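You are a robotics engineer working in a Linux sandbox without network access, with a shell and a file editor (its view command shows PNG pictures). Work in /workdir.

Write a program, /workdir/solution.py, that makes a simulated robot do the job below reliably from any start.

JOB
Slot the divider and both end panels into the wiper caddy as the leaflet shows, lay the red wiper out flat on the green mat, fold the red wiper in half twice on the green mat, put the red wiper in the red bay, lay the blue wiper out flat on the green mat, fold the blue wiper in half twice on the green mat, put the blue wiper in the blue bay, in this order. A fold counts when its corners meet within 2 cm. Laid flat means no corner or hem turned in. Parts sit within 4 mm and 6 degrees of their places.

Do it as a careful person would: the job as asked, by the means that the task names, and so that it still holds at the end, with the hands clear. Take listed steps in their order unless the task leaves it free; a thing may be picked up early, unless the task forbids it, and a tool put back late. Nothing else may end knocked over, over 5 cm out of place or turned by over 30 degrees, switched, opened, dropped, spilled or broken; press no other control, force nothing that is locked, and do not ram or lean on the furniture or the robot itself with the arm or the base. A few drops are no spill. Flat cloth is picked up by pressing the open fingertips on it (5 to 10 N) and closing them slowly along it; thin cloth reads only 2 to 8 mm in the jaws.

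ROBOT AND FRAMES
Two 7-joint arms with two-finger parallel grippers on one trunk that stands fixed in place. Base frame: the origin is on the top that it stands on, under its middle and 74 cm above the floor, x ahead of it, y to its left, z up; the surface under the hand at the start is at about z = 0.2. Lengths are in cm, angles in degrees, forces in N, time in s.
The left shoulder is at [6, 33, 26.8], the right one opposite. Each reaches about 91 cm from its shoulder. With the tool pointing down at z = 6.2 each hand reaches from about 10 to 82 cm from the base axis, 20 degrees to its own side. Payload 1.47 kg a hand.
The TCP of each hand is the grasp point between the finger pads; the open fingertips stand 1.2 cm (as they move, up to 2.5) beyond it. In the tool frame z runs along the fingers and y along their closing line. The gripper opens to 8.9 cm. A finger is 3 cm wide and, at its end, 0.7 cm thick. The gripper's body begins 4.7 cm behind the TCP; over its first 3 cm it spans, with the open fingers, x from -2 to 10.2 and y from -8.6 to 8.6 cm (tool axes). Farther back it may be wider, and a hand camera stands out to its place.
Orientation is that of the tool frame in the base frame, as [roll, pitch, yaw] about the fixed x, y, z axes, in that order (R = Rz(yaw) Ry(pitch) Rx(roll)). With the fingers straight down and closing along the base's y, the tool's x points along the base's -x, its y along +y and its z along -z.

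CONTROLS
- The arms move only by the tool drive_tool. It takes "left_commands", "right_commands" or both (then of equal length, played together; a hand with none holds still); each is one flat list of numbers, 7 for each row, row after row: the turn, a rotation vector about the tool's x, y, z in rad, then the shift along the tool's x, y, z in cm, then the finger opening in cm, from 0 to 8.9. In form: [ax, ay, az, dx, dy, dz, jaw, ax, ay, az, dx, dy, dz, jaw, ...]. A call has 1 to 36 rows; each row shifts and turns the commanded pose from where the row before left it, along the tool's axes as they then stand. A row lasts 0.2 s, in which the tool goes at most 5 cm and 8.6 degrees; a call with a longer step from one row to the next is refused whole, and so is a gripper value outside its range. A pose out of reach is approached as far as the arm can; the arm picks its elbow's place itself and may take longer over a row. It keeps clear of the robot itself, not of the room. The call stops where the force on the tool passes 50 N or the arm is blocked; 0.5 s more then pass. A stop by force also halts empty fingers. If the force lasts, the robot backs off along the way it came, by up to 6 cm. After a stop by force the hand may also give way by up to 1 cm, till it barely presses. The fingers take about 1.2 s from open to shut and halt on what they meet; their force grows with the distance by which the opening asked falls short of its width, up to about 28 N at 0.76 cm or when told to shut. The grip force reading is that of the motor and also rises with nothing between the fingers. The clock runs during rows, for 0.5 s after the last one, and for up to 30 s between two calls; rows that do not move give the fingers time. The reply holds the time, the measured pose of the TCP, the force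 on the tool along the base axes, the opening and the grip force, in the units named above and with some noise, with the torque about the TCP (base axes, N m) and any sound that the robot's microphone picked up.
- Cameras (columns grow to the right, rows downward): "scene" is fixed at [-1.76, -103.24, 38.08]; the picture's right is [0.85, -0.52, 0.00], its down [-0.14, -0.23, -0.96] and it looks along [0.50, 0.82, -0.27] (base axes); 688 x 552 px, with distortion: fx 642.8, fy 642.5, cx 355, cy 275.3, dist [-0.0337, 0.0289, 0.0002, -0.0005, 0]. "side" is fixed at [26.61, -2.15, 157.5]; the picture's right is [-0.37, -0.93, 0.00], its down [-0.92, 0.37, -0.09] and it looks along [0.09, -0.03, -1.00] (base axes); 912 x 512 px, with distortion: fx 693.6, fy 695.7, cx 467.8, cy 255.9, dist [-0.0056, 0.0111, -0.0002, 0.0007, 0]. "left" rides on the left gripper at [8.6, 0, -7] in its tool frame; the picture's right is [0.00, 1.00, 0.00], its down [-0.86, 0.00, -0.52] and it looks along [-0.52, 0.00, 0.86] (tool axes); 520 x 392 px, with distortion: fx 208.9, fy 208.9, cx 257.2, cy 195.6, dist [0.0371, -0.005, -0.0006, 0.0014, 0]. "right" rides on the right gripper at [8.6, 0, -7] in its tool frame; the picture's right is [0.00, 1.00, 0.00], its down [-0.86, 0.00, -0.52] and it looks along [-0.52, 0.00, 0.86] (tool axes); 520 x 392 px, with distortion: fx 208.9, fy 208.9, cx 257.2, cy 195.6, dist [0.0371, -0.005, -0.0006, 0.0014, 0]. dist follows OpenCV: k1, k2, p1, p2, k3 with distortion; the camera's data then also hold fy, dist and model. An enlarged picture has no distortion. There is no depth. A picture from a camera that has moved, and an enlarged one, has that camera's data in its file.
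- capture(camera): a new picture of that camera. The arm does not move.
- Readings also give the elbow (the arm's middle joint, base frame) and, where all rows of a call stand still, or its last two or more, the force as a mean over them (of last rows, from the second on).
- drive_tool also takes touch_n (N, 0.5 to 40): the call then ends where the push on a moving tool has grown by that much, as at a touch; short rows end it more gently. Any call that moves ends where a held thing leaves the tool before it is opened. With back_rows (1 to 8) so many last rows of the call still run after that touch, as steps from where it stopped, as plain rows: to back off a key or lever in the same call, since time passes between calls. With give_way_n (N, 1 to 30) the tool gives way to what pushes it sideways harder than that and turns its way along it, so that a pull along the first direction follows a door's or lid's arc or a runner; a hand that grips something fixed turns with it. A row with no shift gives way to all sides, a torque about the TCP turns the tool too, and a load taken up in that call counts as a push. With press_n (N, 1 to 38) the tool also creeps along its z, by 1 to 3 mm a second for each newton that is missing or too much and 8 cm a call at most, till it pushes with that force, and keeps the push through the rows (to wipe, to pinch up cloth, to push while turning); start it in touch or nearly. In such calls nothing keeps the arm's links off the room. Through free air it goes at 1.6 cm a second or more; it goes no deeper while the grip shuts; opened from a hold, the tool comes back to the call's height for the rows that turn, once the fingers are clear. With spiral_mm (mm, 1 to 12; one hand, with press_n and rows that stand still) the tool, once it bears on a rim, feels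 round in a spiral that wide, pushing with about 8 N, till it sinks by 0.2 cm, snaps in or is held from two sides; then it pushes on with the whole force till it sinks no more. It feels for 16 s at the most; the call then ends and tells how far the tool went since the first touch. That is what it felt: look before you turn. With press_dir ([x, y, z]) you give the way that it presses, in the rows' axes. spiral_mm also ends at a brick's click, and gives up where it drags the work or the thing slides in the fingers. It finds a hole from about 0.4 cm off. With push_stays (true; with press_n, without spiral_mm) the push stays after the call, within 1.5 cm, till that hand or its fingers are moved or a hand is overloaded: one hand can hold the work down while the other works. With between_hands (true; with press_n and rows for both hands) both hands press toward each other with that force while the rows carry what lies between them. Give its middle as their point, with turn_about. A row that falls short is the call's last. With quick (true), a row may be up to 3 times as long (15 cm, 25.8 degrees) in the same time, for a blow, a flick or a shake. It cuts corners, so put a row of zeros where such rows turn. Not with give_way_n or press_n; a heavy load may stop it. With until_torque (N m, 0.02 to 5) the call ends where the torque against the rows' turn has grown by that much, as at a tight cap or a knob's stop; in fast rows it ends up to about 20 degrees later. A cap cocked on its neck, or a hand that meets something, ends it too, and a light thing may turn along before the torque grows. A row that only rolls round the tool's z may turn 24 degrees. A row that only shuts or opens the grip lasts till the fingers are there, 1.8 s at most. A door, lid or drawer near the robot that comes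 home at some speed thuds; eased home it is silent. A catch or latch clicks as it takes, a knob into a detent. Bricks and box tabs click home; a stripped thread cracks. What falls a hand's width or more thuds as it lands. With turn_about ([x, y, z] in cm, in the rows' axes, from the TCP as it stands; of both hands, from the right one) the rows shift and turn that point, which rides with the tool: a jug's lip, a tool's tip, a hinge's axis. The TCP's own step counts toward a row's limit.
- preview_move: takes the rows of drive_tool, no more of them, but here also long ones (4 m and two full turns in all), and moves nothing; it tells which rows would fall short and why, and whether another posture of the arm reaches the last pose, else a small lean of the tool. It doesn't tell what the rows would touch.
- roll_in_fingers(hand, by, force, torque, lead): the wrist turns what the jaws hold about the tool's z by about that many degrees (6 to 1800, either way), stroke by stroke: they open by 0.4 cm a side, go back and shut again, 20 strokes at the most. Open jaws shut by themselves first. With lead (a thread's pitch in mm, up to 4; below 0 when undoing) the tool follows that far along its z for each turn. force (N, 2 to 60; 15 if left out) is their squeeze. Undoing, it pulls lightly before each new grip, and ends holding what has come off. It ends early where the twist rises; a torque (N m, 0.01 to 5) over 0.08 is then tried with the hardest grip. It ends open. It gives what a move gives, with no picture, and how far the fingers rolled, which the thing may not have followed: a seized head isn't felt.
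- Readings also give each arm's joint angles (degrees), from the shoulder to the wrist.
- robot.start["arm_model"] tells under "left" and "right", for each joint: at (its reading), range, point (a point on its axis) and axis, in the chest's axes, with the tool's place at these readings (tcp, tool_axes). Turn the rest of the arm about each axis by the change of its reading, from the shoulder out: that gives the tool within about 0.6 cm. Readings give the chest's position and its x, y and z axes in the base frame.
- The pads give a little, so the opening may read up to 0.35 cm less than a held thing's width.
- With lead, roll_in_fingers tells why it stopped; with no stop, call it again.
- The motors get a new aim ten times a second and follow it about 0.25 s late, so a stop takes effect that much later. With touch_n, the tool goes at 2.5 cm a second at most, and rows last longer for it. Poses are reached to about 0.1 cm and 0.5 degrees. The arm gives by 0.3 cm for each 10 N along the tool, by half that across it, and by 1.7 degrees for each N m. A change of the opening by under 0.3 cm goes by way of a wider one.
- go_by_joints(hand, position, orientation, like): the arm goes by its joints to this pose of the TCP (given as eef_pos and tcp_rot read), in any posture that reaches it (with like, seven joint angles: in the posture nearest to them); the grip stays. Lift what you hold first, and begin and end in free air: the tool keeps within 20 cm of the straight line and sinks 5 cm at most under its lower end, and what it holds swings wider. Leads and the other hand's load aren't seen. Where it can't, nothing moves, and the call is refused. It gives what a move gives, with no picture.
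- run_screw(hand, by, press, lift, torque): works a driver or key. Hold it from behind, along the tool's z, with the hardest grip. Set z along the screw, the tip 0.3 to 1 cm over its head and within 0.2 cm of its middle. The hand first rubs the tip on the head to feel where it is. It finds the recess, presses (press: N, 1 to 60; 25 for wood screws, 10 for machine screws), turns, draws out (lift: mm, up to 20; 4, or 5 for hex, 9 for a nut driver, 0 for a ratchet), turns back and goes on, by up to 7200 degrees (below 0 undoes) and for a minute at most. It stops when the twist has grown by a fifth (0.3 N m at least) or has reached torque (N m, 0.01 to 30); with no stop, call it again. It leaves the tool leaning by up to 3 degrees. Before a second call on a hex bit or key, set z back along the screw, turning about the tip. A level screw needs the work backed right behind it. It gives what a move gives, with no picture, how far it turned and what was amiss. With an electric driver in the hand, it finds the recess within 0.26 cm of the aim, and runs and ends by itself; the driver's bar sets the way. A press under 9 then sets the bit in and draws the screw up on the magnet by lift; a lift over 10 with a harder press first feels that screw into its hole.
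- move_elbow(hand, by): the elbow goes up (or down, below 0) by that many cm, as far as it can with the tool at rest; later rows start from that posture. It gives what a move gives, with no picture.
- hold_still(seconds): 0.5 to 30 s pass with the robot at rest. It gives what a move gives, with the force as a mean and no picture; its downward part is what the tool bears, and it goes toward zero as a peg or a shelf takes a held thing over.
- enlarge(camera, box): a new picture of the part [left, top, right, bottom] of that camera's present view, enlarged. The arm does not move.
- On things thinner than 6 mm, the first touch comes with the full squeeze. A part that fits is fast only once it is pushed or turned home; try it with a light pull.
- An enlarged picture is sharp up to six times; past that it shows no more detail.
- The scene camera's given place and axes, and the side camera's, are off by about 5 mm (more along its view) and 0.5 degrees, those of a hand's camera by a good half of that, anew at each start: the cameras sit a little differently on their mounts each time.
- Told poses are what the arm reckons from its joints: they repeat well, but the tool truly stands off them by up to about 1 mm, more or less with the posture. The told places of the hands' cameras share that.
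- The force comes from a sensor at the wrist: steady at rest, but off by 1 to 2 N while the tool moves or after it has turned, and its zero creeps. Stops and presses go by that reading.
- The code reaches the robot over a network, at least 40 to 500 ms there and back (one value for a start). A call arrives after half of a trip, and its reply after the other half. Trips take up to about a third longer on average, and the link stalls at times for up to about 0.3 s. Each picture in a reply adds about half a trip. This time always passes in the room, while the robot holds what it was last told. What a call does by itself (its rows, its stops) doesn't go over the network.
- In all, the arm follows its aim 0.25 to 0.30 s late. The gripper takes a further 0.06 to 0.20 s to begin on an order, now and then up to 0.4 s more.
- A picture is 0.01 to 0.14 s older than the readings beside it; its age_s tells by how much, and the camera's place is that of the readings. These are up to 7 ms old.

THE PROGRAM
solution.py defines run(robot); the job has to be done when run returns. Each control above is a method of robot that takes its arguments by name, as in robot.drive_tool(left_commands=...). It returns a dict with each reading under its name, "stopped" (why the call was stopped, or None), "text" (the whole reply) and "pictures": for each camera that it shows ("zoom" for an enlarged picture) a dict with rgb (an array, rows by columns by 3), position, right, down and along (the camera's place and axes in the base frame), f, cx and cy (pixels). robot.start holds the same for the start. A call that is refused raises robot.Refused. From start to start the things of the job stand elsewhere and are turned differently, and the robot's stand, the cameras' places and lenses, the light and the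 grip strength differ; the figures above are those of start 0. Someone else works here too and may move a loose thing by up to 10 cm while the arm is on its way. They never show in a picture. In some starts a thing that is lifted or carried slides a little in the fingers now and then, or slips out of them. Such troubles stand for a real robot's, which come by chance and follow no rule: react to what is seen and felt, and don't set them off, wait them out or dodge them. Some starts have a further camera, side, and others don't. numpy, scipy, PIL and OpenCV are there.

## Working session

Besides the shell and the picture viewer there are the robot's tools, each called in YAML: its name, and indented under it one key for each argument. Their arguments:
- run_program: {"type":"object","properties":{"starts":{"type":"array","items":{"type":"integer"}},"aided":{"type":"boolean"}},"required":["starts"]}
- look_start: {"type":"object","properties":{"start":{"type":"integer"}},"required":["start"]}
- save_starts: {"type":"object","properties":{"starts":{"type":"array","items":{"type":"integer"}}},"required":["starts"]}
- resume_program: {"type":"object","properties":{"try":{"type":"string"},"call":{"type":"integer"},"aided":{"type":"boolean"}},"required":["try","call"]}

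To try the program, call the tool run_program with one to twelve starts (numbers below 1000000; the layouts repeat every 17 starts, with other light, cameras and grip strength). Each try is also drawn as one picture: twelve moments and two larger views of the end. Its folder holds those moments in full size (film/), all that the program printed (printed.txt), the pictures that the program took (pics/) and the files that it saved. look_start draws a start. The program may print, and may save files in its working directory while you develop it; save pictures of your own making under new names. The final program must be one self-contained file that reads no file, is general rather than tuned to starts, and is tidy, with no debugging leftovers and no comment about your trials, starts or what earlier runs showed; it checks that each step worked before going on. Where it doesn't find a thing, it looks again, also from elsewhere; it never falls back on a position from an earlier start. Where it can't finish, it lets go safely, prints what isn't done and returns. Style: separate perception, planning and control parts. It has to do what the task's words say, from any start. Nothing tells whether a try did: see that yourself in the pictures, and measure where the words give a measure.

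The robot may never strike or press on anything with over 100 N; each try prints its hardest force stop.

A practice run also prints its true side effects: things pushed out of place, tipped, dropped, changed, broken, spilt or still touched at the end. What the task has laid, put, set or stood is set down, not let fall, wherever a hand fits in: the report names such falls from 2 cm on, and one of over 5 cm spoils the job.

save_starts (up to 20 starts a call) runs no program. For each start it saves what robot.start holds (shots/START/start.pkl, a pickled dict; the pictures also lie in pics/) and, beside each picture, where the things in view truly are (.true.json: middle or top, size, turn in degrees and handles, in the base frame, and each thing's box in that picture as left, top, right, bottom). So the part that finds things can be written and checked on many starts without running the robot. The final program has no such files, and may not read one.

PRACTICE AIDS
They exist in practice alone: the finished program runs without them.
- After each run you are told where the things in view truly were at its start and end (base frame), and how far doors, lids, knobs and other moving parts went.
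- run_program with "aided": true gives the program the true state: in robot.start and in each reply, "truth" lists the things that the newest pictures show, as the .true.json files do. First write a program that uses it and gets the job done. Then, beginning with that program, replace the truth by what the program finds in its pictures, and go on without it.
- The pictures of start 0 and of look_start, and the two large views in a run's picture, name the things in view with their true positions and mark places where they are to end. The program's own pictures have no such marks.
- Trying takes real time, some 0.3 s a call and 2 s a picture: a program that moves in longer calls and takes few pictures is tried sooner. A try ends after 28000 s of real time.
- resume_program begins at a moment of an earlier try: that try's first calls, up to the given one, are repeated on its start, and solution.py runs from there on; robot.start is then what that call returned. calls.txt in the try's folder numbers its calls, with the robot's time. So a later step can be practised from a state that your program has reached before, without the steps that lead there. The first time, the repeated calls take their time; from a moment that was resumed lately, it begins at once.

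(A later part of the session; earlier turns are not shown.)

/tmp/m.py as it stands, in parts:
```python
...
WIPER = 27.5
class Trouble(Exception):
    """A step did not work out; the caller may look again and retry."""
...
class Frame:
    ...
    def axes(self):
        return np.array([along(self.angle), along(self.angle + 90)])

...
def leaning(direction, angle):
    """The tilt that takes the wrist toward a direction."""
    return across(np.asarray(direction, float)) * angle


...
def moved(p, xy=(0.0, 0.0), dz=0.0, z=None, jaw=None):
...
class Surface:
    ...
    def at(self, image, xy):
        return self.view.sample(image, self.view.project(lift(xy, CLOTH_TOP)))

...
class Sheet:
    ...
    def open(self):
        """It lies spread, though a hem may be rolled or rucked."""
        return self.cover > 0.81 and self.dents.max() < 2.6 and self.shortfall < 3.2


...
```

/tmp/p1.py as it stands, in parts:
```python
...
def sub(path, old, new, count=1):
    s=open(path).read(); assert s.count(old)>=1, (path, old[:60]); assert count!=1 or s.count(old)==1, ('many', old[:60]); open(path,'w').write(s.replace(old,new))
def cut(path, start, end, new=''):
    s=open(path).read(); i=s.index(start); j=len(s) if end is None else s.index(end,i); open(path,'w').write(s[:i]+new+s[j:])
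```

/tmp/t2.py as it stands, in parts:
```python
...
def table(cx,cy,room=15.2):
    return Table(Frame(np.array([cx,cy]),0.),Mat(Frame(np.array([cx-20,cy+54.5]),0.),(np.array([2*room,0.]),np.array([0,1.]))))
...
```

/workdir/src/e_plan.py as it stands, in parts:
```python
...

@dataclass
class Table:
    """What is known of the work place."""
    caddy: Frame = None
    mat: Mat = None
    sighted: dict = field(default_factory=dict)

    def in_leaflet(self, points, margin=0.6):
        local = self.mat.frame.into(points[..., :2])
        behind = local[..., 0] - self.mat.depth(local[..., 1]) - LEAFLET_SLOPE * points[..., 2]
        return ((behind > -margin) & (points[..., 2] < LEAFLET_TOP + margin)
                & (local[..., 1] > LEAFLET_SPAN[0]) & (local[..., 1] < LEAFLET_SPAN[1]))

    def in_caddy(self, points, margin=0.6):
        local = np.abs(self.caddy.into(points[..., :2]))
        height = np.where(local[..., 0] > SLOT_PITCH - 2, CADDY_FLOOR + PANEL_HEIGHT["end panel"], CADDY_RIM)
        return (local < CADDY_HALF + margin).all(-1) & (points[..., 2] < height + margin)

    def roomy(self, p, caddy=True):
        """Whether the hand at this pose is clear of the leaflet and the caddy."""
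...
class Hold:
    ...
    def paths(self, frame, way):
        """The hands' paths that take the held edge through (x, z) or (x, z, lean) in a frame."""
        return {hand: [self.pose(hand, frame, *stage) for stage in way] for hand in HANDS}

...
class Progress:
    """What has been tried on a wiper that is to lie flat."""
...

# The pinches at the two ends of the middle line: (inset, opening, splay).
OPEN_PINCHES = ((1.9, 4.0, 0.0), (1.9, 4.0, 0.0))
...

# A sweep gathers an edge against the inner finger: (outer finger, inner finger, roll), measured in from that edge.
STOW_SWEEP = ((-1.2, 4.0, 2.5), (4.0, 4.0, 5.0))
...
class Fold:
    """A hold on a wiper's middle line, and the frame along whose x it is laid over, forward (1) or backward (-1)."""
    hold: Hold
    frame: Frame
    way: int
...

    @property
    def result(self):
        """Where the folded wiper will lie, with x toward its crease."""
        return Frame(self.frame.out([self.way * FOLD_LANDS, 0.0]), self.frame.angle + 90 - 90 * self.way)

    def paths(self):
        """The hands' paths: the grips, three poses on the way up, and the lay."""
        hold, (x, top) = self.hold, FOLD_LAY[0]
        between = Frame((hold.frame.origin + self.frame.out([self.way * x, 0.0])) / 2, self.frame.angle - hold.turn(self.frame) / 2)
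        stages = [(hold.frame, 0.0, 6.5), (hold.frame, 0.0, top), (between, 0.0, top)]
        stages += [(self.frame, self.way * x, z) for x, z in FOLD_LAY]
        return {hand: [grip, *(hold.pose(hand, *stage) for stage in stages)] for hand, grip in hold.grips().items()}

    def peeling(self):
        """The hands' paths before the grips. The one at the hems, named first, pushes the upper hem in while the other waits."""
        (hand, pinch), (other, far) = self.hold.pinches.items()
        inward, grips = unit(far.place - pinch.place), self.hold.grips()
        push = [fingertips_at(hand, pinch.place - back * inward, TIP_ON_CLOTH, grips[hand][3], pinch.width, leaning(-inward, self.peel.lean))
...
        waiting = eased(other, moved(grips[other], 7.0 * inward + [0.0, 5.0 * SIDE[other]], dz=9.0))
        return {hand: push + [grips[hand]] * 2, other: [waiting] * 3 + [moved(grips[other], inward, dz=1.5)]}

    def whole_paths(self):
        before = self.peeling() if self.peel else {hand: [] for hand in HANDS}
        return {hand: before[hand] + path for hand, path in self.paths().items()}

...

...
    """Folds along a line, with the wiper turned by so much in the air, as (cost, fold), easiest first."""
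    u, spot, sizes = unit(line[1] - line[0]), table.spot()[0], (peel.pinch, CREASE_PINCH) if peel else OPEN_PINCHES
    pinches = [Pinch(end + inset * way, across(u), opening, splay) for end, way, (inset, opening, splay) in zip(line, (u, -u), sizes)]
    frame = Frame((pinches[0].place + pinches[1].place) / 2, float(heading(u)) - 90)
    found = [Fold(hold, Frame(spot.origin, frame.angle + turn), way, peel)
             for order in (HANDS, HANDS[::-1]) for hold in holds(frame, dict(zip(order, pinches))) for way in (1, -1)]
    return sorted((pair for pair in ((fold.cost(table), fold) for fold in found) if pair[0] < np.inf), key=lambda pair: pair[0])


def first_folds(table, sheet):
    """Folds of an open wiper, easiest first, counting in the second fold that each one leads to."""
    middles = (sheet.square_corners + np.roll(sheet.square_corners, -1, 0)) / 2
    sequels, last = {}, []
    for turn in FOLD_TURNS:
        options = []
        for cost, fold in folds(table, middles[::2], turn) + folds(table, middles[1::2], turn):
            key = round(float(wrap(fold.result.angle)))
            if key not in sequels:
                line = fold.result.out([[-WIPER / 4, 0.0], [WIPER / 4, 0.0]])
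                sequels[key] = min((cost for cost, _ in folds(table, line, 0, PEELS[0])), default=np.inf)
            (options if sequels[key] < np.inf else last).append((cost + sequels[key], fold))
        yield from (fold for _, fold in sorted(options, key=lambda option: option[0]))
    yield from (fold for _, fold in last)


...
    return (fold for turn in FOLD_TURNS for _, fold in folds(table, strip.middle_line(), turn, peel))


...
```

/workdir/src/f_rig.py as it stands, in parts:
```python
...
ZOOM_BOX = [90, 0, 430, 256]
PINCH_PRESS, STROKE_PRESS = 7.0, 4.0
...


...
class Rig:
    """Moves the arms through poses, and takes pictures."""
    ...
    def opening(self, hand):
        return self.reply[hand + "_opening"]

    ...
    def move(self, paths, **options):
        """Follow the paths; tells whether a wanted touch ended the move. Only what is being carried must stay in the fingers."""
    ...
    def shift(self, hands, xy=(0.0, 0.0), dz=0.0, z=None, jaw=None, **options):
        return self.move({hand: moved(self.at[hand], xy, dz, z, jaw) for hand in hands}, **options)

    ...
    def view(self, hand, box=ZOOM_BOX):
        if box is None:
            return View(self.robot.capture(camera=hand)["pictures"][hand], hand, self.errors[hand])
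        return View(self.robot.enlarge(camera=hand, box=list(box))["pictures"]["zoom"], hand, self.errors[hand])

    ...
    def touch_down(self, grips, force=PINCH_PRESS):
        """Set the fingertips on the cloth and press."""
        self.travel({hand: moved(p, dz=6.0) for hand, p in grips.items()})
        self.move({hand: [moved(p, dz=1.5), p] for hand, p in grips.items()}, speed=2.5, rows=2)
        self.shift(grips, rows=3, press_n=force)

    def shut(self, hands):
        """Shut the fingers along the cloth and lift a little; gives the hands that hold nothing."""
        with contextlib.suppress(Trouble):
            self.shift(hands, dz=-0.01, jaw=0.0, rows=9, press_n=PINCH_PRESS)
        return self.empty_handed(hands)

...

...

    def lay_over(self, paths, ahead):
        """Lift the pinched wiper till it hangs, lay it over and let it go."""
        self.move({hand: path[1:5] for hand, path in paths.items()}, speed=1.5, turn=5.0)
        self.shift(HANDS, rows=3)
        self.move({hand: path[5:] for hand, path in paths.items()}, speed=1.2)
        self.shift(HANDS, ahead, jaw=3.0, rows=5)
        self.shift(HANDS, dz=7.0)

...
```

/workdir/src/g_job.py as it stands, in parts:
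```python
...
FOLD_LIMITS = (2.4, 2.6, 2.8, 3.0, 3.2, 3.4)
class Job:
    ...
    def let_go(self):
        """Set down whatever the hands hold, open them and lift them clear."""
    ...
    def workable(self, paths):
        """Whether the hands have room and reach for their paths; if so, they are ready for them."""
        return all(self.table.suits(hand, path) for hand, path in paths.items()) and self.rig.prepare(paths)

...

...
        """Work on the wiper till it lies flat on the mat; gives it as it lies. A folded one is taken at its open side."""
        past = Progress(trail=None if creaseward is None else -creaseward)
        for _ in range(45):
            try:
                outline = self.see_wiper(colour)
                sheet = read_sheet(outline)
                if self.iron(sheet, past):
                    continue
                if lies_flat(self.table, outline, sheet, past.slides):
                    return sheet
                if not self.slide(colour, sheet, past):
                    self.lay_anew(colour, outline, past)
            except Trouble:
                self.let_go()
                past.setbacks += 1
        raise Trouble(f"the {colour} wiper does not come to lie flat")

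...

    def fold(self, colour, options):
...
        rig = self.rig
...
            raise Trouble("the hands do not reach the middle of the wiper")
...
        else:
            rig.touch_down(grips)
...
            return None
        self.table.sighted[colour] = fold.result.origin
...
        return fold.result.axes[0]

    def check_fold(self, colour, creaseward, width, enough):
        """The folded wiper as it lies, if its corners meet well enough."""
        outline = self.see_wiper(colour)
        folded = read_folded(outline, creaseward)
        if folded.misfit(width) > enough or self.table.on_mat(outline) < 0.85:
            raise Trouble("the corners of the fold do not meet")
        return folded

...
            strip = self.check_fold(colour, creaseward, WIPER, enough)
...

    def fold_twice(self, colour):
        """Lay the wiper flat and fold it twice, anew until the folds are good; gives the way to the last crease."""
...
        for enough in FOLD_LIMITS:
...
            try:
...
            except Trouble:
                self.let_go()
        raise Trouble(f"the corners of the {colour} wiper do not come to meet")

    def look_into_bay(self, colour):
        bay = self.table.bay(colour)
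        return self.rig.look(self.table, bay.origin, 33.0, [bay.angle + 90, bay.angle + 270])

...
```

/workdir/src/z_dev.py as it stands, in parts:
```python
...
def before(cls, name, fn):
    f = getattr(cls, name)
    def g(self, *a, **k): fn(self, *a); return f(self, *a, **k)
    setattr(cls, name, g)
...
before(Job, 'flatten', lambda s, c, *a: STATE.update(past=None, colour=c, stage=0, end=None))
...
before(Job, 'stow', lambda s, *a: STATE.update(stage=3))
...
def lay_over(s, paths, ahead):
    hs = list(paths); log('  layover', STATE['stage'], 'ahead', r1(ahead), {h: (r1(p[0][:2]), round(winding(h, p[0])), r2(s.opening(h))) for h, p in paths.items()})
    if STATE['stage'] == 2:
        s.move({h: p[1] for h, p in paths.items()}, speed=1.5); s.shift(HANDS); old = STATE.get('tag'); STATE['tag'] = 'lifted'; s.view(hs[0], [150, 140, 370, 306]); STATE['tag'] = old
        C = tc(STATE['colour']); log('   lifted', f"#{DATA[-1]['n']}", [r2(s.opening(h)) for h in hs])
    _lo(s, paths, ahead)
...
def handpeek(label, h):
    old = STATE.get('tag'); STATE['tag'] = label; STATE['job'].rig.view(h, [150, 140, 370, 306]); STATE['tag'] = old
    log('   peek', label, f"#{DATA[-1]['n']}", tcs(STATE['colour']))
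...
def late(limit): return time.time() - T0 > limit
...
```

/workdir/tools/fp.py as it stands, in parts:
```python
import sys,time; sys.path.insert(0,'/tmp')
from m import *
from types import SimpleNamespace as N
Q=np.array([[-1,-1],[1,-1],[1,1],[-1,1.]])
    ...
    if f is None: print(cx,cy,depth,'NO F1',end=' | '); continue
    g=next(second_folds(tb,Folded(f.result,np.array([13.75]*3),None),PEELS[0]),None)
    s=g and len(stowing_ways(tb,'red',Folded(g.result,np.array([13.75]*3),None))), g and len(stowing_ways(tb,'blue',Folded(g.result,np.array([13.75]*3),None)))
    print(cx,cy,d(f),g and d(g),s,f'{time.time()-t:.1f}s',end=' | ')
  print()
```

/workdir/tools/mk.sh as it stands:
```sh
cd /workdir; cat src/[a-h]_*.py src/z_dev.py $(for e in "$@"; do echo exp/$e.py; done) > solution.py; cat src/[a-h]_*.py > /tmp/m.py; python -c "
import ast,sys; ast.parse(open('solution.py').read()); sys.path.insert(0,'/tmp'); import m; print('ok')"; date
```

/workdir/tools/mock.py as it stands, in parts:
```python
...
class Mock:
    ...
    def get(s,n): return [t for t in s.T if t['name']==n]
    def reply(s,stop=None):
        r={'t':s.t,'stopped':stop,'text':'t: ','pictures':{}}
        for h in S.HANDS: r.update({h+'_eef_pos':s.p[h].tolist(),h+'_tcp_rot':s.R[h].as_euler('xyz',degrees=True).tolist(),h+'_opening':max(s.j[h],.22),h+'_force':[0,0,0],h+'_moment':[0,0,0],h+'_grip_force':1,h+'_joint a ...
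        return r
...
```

View /workdir/v/a.png

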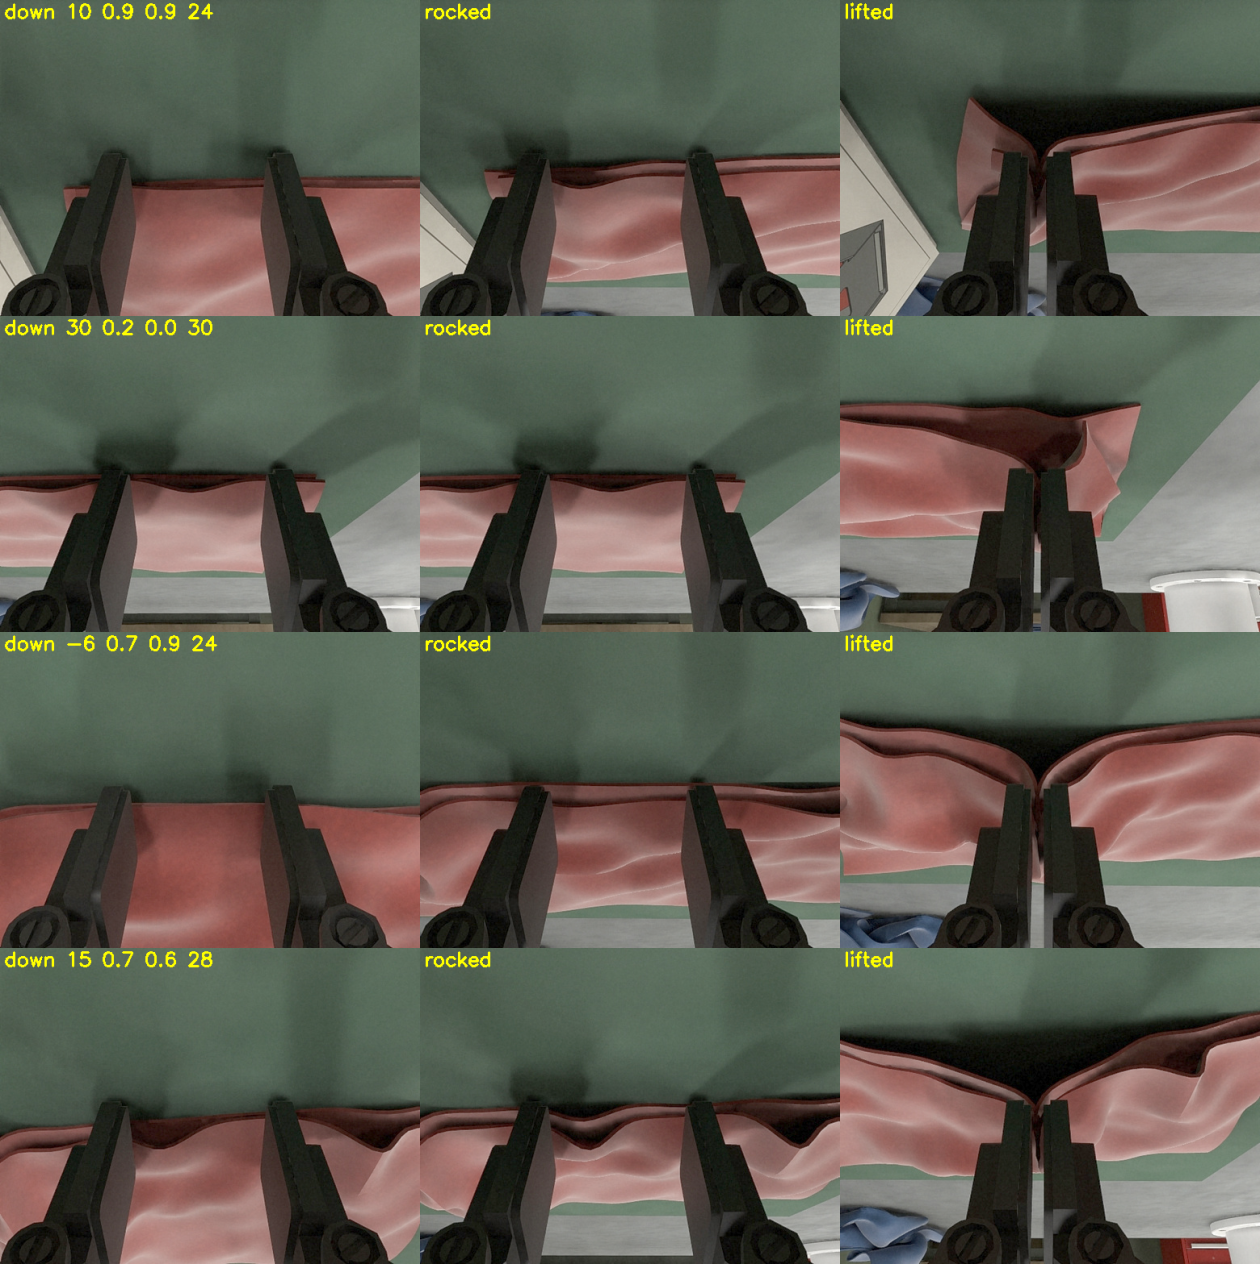

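```bash
cd /workdir; cat > /tmp/p7.py <<'E'
exec(open('/tmp/p1.py').read())
P='src/e_plan.py'
cut(P,'# Where two hems lie on each other','# A sweep gathers','''# The pinches at the two ends of the middle line: (inset, opening, splay).
OPEN_PINCHES = ((1.9, 4.0, 0.0), (1.9, 4.0, 0.0))
CREASE_PINCH = (1.6, 4.2, 3.0)

''')
sub(P,'''@dataclass
class Fold:
''','''@dataclass
class Peel:
    """Fingertips take only the layer that they touch. So where two hems lie on each other, they first push the upper
    one in a little, leaning outward by so much, and then rock back onto the lower one."""
    lean: float
    inset: float
    push: float

    @property
    def pinch(self):
        return self.inset + self.push, 4.2, 24.0


PEELS = (Peel(12.0, 0.42, 0.8), Peel(-6.0, 0.6, 0.9), Peel(-6.0, 0.6, 1.3))


@dataclass
class Fold:
''')
sub(P,'    doubled: bool\n','    peel: Peel = None\n')
sub(P,'''leaning(inward, PEEL_LEAN))
                for back in (PEEL_PUSH, 0.0)]''','''leaning(-inward, self.peel.lean))
                for back in (self.peel.push, 0.0)]''')
sub(P,'if self.doubled else','if self.peel else')
sub(P,'def folds(table, line, turn, doubled=False):','def folds(table, line, turn, peel=None):')
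sub(P,'DOUBLED_PINCHES if doubled else OPEN_PINCHES','(peel.pinch, CREASE_PINCH) if peel else OPEN_PINCHES')
sub(P,'way, doubled)','way, peel)')
sub(P,'folds(table, line, 0, doubled=True)','folds(table, line, 0, PEELS[0])')
sub(P,'def second_folds(table, strip):','def second_folds(table, strip, peel):')
sub(P,'turn, doubled=True)','turn, peel)')
F='src/f_rig.py'
sub(F,'PINCH_PRESS, STROKE_PRESS = 7.0, 4.0\n','PINCH_PRESS, STROKE_PRESS = 7.0, 4.0\nTWO_LAYERS = 0.32\n')
sub(F,'''    def lay_over(''','''    def put_back(self, grips):
        """Set a pinch down and spread it out again."""
        self.shift(grips, dz=-1.2, speed=0.6)
        self.shift(grips, rows=2, press_n=STROKE_PRESS)
        self.move({hand: moved(self.at[hand], jaw=p[6]) for hand, p in grips.items()}, rows=7, press_n=STROKE_PRESS)
        self.shift(grips, dz=6.0)

    def lay_over(''')
G='src/g_job.py'
cut(G,'    def fold(self','    def check_fold(','''    def fold(self, colour, options):
        """Make the first of the folds that the hands get through; gives the way to its crease,
        or None if the fingers did not get all layers and have put the wiper back."""
        rig = self.rig
        fold = next((fold for fold in options if self.workable(fold.whole_paths())), None)
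        if fold is None:
            raise Trouble("the hands do not reach the middle of the wiper")
        grips = fold.hold.grips()
        if fold.peel:
            rig.peel(fold.peeling(), grips)
        else:
            rig.touch_down(grips)
        if rig.shut(grips) or (fold.peel and rig.opening(next(iter(grips))) < TWO_LAYERS):
            rig.put_back(grips)
            return None
        self.table.sighted[colour] = fold.result.origin
        rig.lay_over(fold.paths(), fold.result.axes[0])
        return fold.result.axes[0]

''')
cut(G,'    def fold_twice(','    def look_into_bay(','''    def fold_again(self, colour, creaseward, enough):
        """Check the first fold, make the second one and check that; gives the way to its crease."""
        for peel in PEELS:
            strip = self.check_fold(colour, creaseward, WIPER, enough)
            ahead = self.fold(colour, second_folds(self.table, strip, peel))
            if ahead is not None:
                return self.check_fold(colour, ahead, WIPER / 2, enough).frame.axes[0]
        raise Trouble("the fingers do not get both layers")

    def fold_twice(self, colour):
        """Lay the wiper flat and fold it twice, anew until the folds are good; gives the way to the last crease."""
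        creaseward = None
        for enough in FOLD_LIMITS:
            sheet, creaseward = self.flatten(colour, creaseward), None
            try:
                creaseward = self.fold(colour, first_folds(self.table, sheet))
                if creaseward is not None:
                    return self.fold_again(colour, creaseward, enough)
            except Trouble:
                self.let_go()
        raise Trouble(f"the corners of the {colour} wiper do not come to meet")

''')
sub(G,'def flatten(self, colour, open_side):','def flatten(self, colour, creaseward):')
sub(G,'Progress(trail=open_side)','Progress(trail=None if creaseward is None else -creaseward)')
Z='src/z_dev.py'
sub(Z,"before(Job, 'fold', lambda s, *a: STATE.update(stage=STATE['stage'] + 1))","before(Job, 'fold', lambda s, *a: STATE.update(stage=min(2, STATE['stage'] + 1)))\ntraced(Rig, 'put_back', lambda s, a, r: 'PUTBACK')")
sub(Z,"s.view(hs[0], [130, 120, 390, 316])","s.view(hs[0], [150, 140, 370, 306])")
sub('tools/fp.py',"None)),None)\n    s=","None),PEELS[0]),None)\n    s=")
E
python /tmp/p7.py; cat > exp/g2.py <<'E'
LIMIT = 3000
def _late(s, *a):
    if late(LIMIT) and STATE.get('stage') == 0: raise TimeoutError
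before(Job, 'see_wiper', _late)
def _hung(s, paths):
    pass
_su = Rig.sweep_up
def sweep_up(s, paths):
    _su(s, paths); handpeek('swept', next(iter(paths)))
Rig.sweep_up = sweep_up
E
sh tools/mk.sh g2 && python tools/fp.py | sed 's/ [0-9.]*s |/ |/g'; sed -i "s/max(s.j\[h\],.22)/max(s.j[h],.36)/" tools/mock.py; for s in 1 6; do CURL=1 python tools/mock.py $s 2>&1 | grep "TROUBLE\|Error\|Stopped\|RESULT\|end; \|File" | cut -c1-90 | head; done
```

```text
ok
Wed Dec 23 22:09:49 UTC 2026
36.5 -51 -90/t0/c-1 -180/t0/c-0 (7, 6) | 36.5 -51 26/t18/c0 -64/t0/c-3 (6, 6) | 36.5 -51 -102/t0/c-2 -12/t0/c0 (7, 6) | 
36.5 -31 90/t0/c-3 -180/t0/c0 (6, 6) | 36.5 -31 98/t0/c-3 8/t0/c0 (6, 6) | 36.5 -31 -84/t18/c4 6/t0/c0 (6, 6) | 
36.5 -11 108/t18/c7 18/t0/c1 (8, 7) | 36.5 -11 26/t18/c9 -64/t0/c-3 (8, 7) | 36.5 -11 -12/t0/c-4 None (None, None) | 
41.5 -46 90/t0/c-2 -180/t0/c-1 (7, 5) | 41.5 -46 -82/t0/c-2 -172/t0/c-2 (7, 6) | 41.5 -46 -102/t0/c-2 168/t0/c-1 (7, 5) | 
41.5 -41 90/t0/c-2 -180/t0/c-1 (6, 5) | 41.5 -41 98/t0/c-2 -172/t0/c-1 (6, 6) | 41.5 -41 -102/t0/c-2 168/t0/c-1 (6, 5) | 
41.5 -36 -90/t0/c-2 -180/t0/c-1 (6, 5) | 41.5 -36 98/t0/c-2 -172/t0/c-1 (6, 6) | 41.5 -36 -102/t0/c-2 168/t0/c-1 (6, 5) | 
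41.5 -31 -90/t0/c-2 -180/t0/c-1 (6, 6) | 41.5 -31 98/t0/c-2 8/t0/c-1 (6, 6) | 41.5 -31 -102/t0/c-2 168/t0/c-1 (6, 6) | 
41.5 -26 -90/t0/c-2 -180/t0/c-1 (6, 6) | 41.5 -26 98/t0/c-1 8/t0/c-1 (6, 6) | 41.5 -26 -102/t0/c-2 168/t0/c-1 (6, 6) | 
41.5 -16 90/t0/c3 -180/t0/c-2 (7, 6) | 41.5 -16 98/t0/c0 8/t0/c-2 (7, 6) | 41.5 -16 96/t18/c12 -174/t0/c-2 (7, 6) | 
41.5 -6 -144/t36/c20 126/t0/c-1 (8, 8) | 41.5 -6 26/t18/c3 -64/t0/c-2 (8, 8) | 41.5 -6 -12/t0/c-6 None (None, None) | 
 508.4   bay_content RESULT bay #39 [14.2, 14.0] [7.2, 7.1] GAPS [14.0, 14.0, 14.0, 14.0, 
 820.6   bay_content RESULT bay #64 [14.2, 14.0] [7.2, 7.1] GAPS [14.0, 14.0, 14.0, 14.0, 
 824.4 end; real 6
 431.6   bay_content RESULT bay #36 [14.2, 14.0] [7.2, 7.1] GAPS [14.0, 14.0, 14.0, 14.0, 
 732.0   bay_content RESULT bay #63 [14.2, 14.0] [7.2, 7.1] GAPS [14.0, 14.0, 14.0, 14.0, 
 735.4 end; real 6
```

```bash
cd /workdir; sed -i 's/^FOLD_TURNS = .*/FOLD_TURNS = (0, 16, -16, 32, -32, 48, -48, 64, -64)/' src/e_plan.py; sh tools/mk.sh g2 && python tools/fp.py | sed 's/ [0-9.]*s |/ |/g' | grep "^36.5 -11\|^41.5 -6 \|^41.5 -16"; cp -r src old/src_041
```

```text
ok
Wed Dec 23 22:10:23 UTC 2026
36.5 -11 -148/t32/c18 122/t0/c-2 (8, 7) | 36.5 -11 24/t16/c8 -66/t0/c-3 (8, 7) | 36.5 -11 -144/t48/c27 126/t0/c-1 (8, 7) | 
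41.5 -16 90/t0/c3 -180/t0/c-2 (7, 6) | 41.5 -16 98/t0/c0 8/t0/c-2 (7, 6) | 41.5 -16 -86/t16/c10 4/t0/c-2 (7, 6) | 
41.5 -6 -148/t32/c18 122/t0/c-2 (8, 8) | 41.5 -6 24/t16/c2 -66/t0/c-3 (8, 8) | 41.5 -6 -144/t48/c24 126/t0/c-1 (8, 8) | 
```

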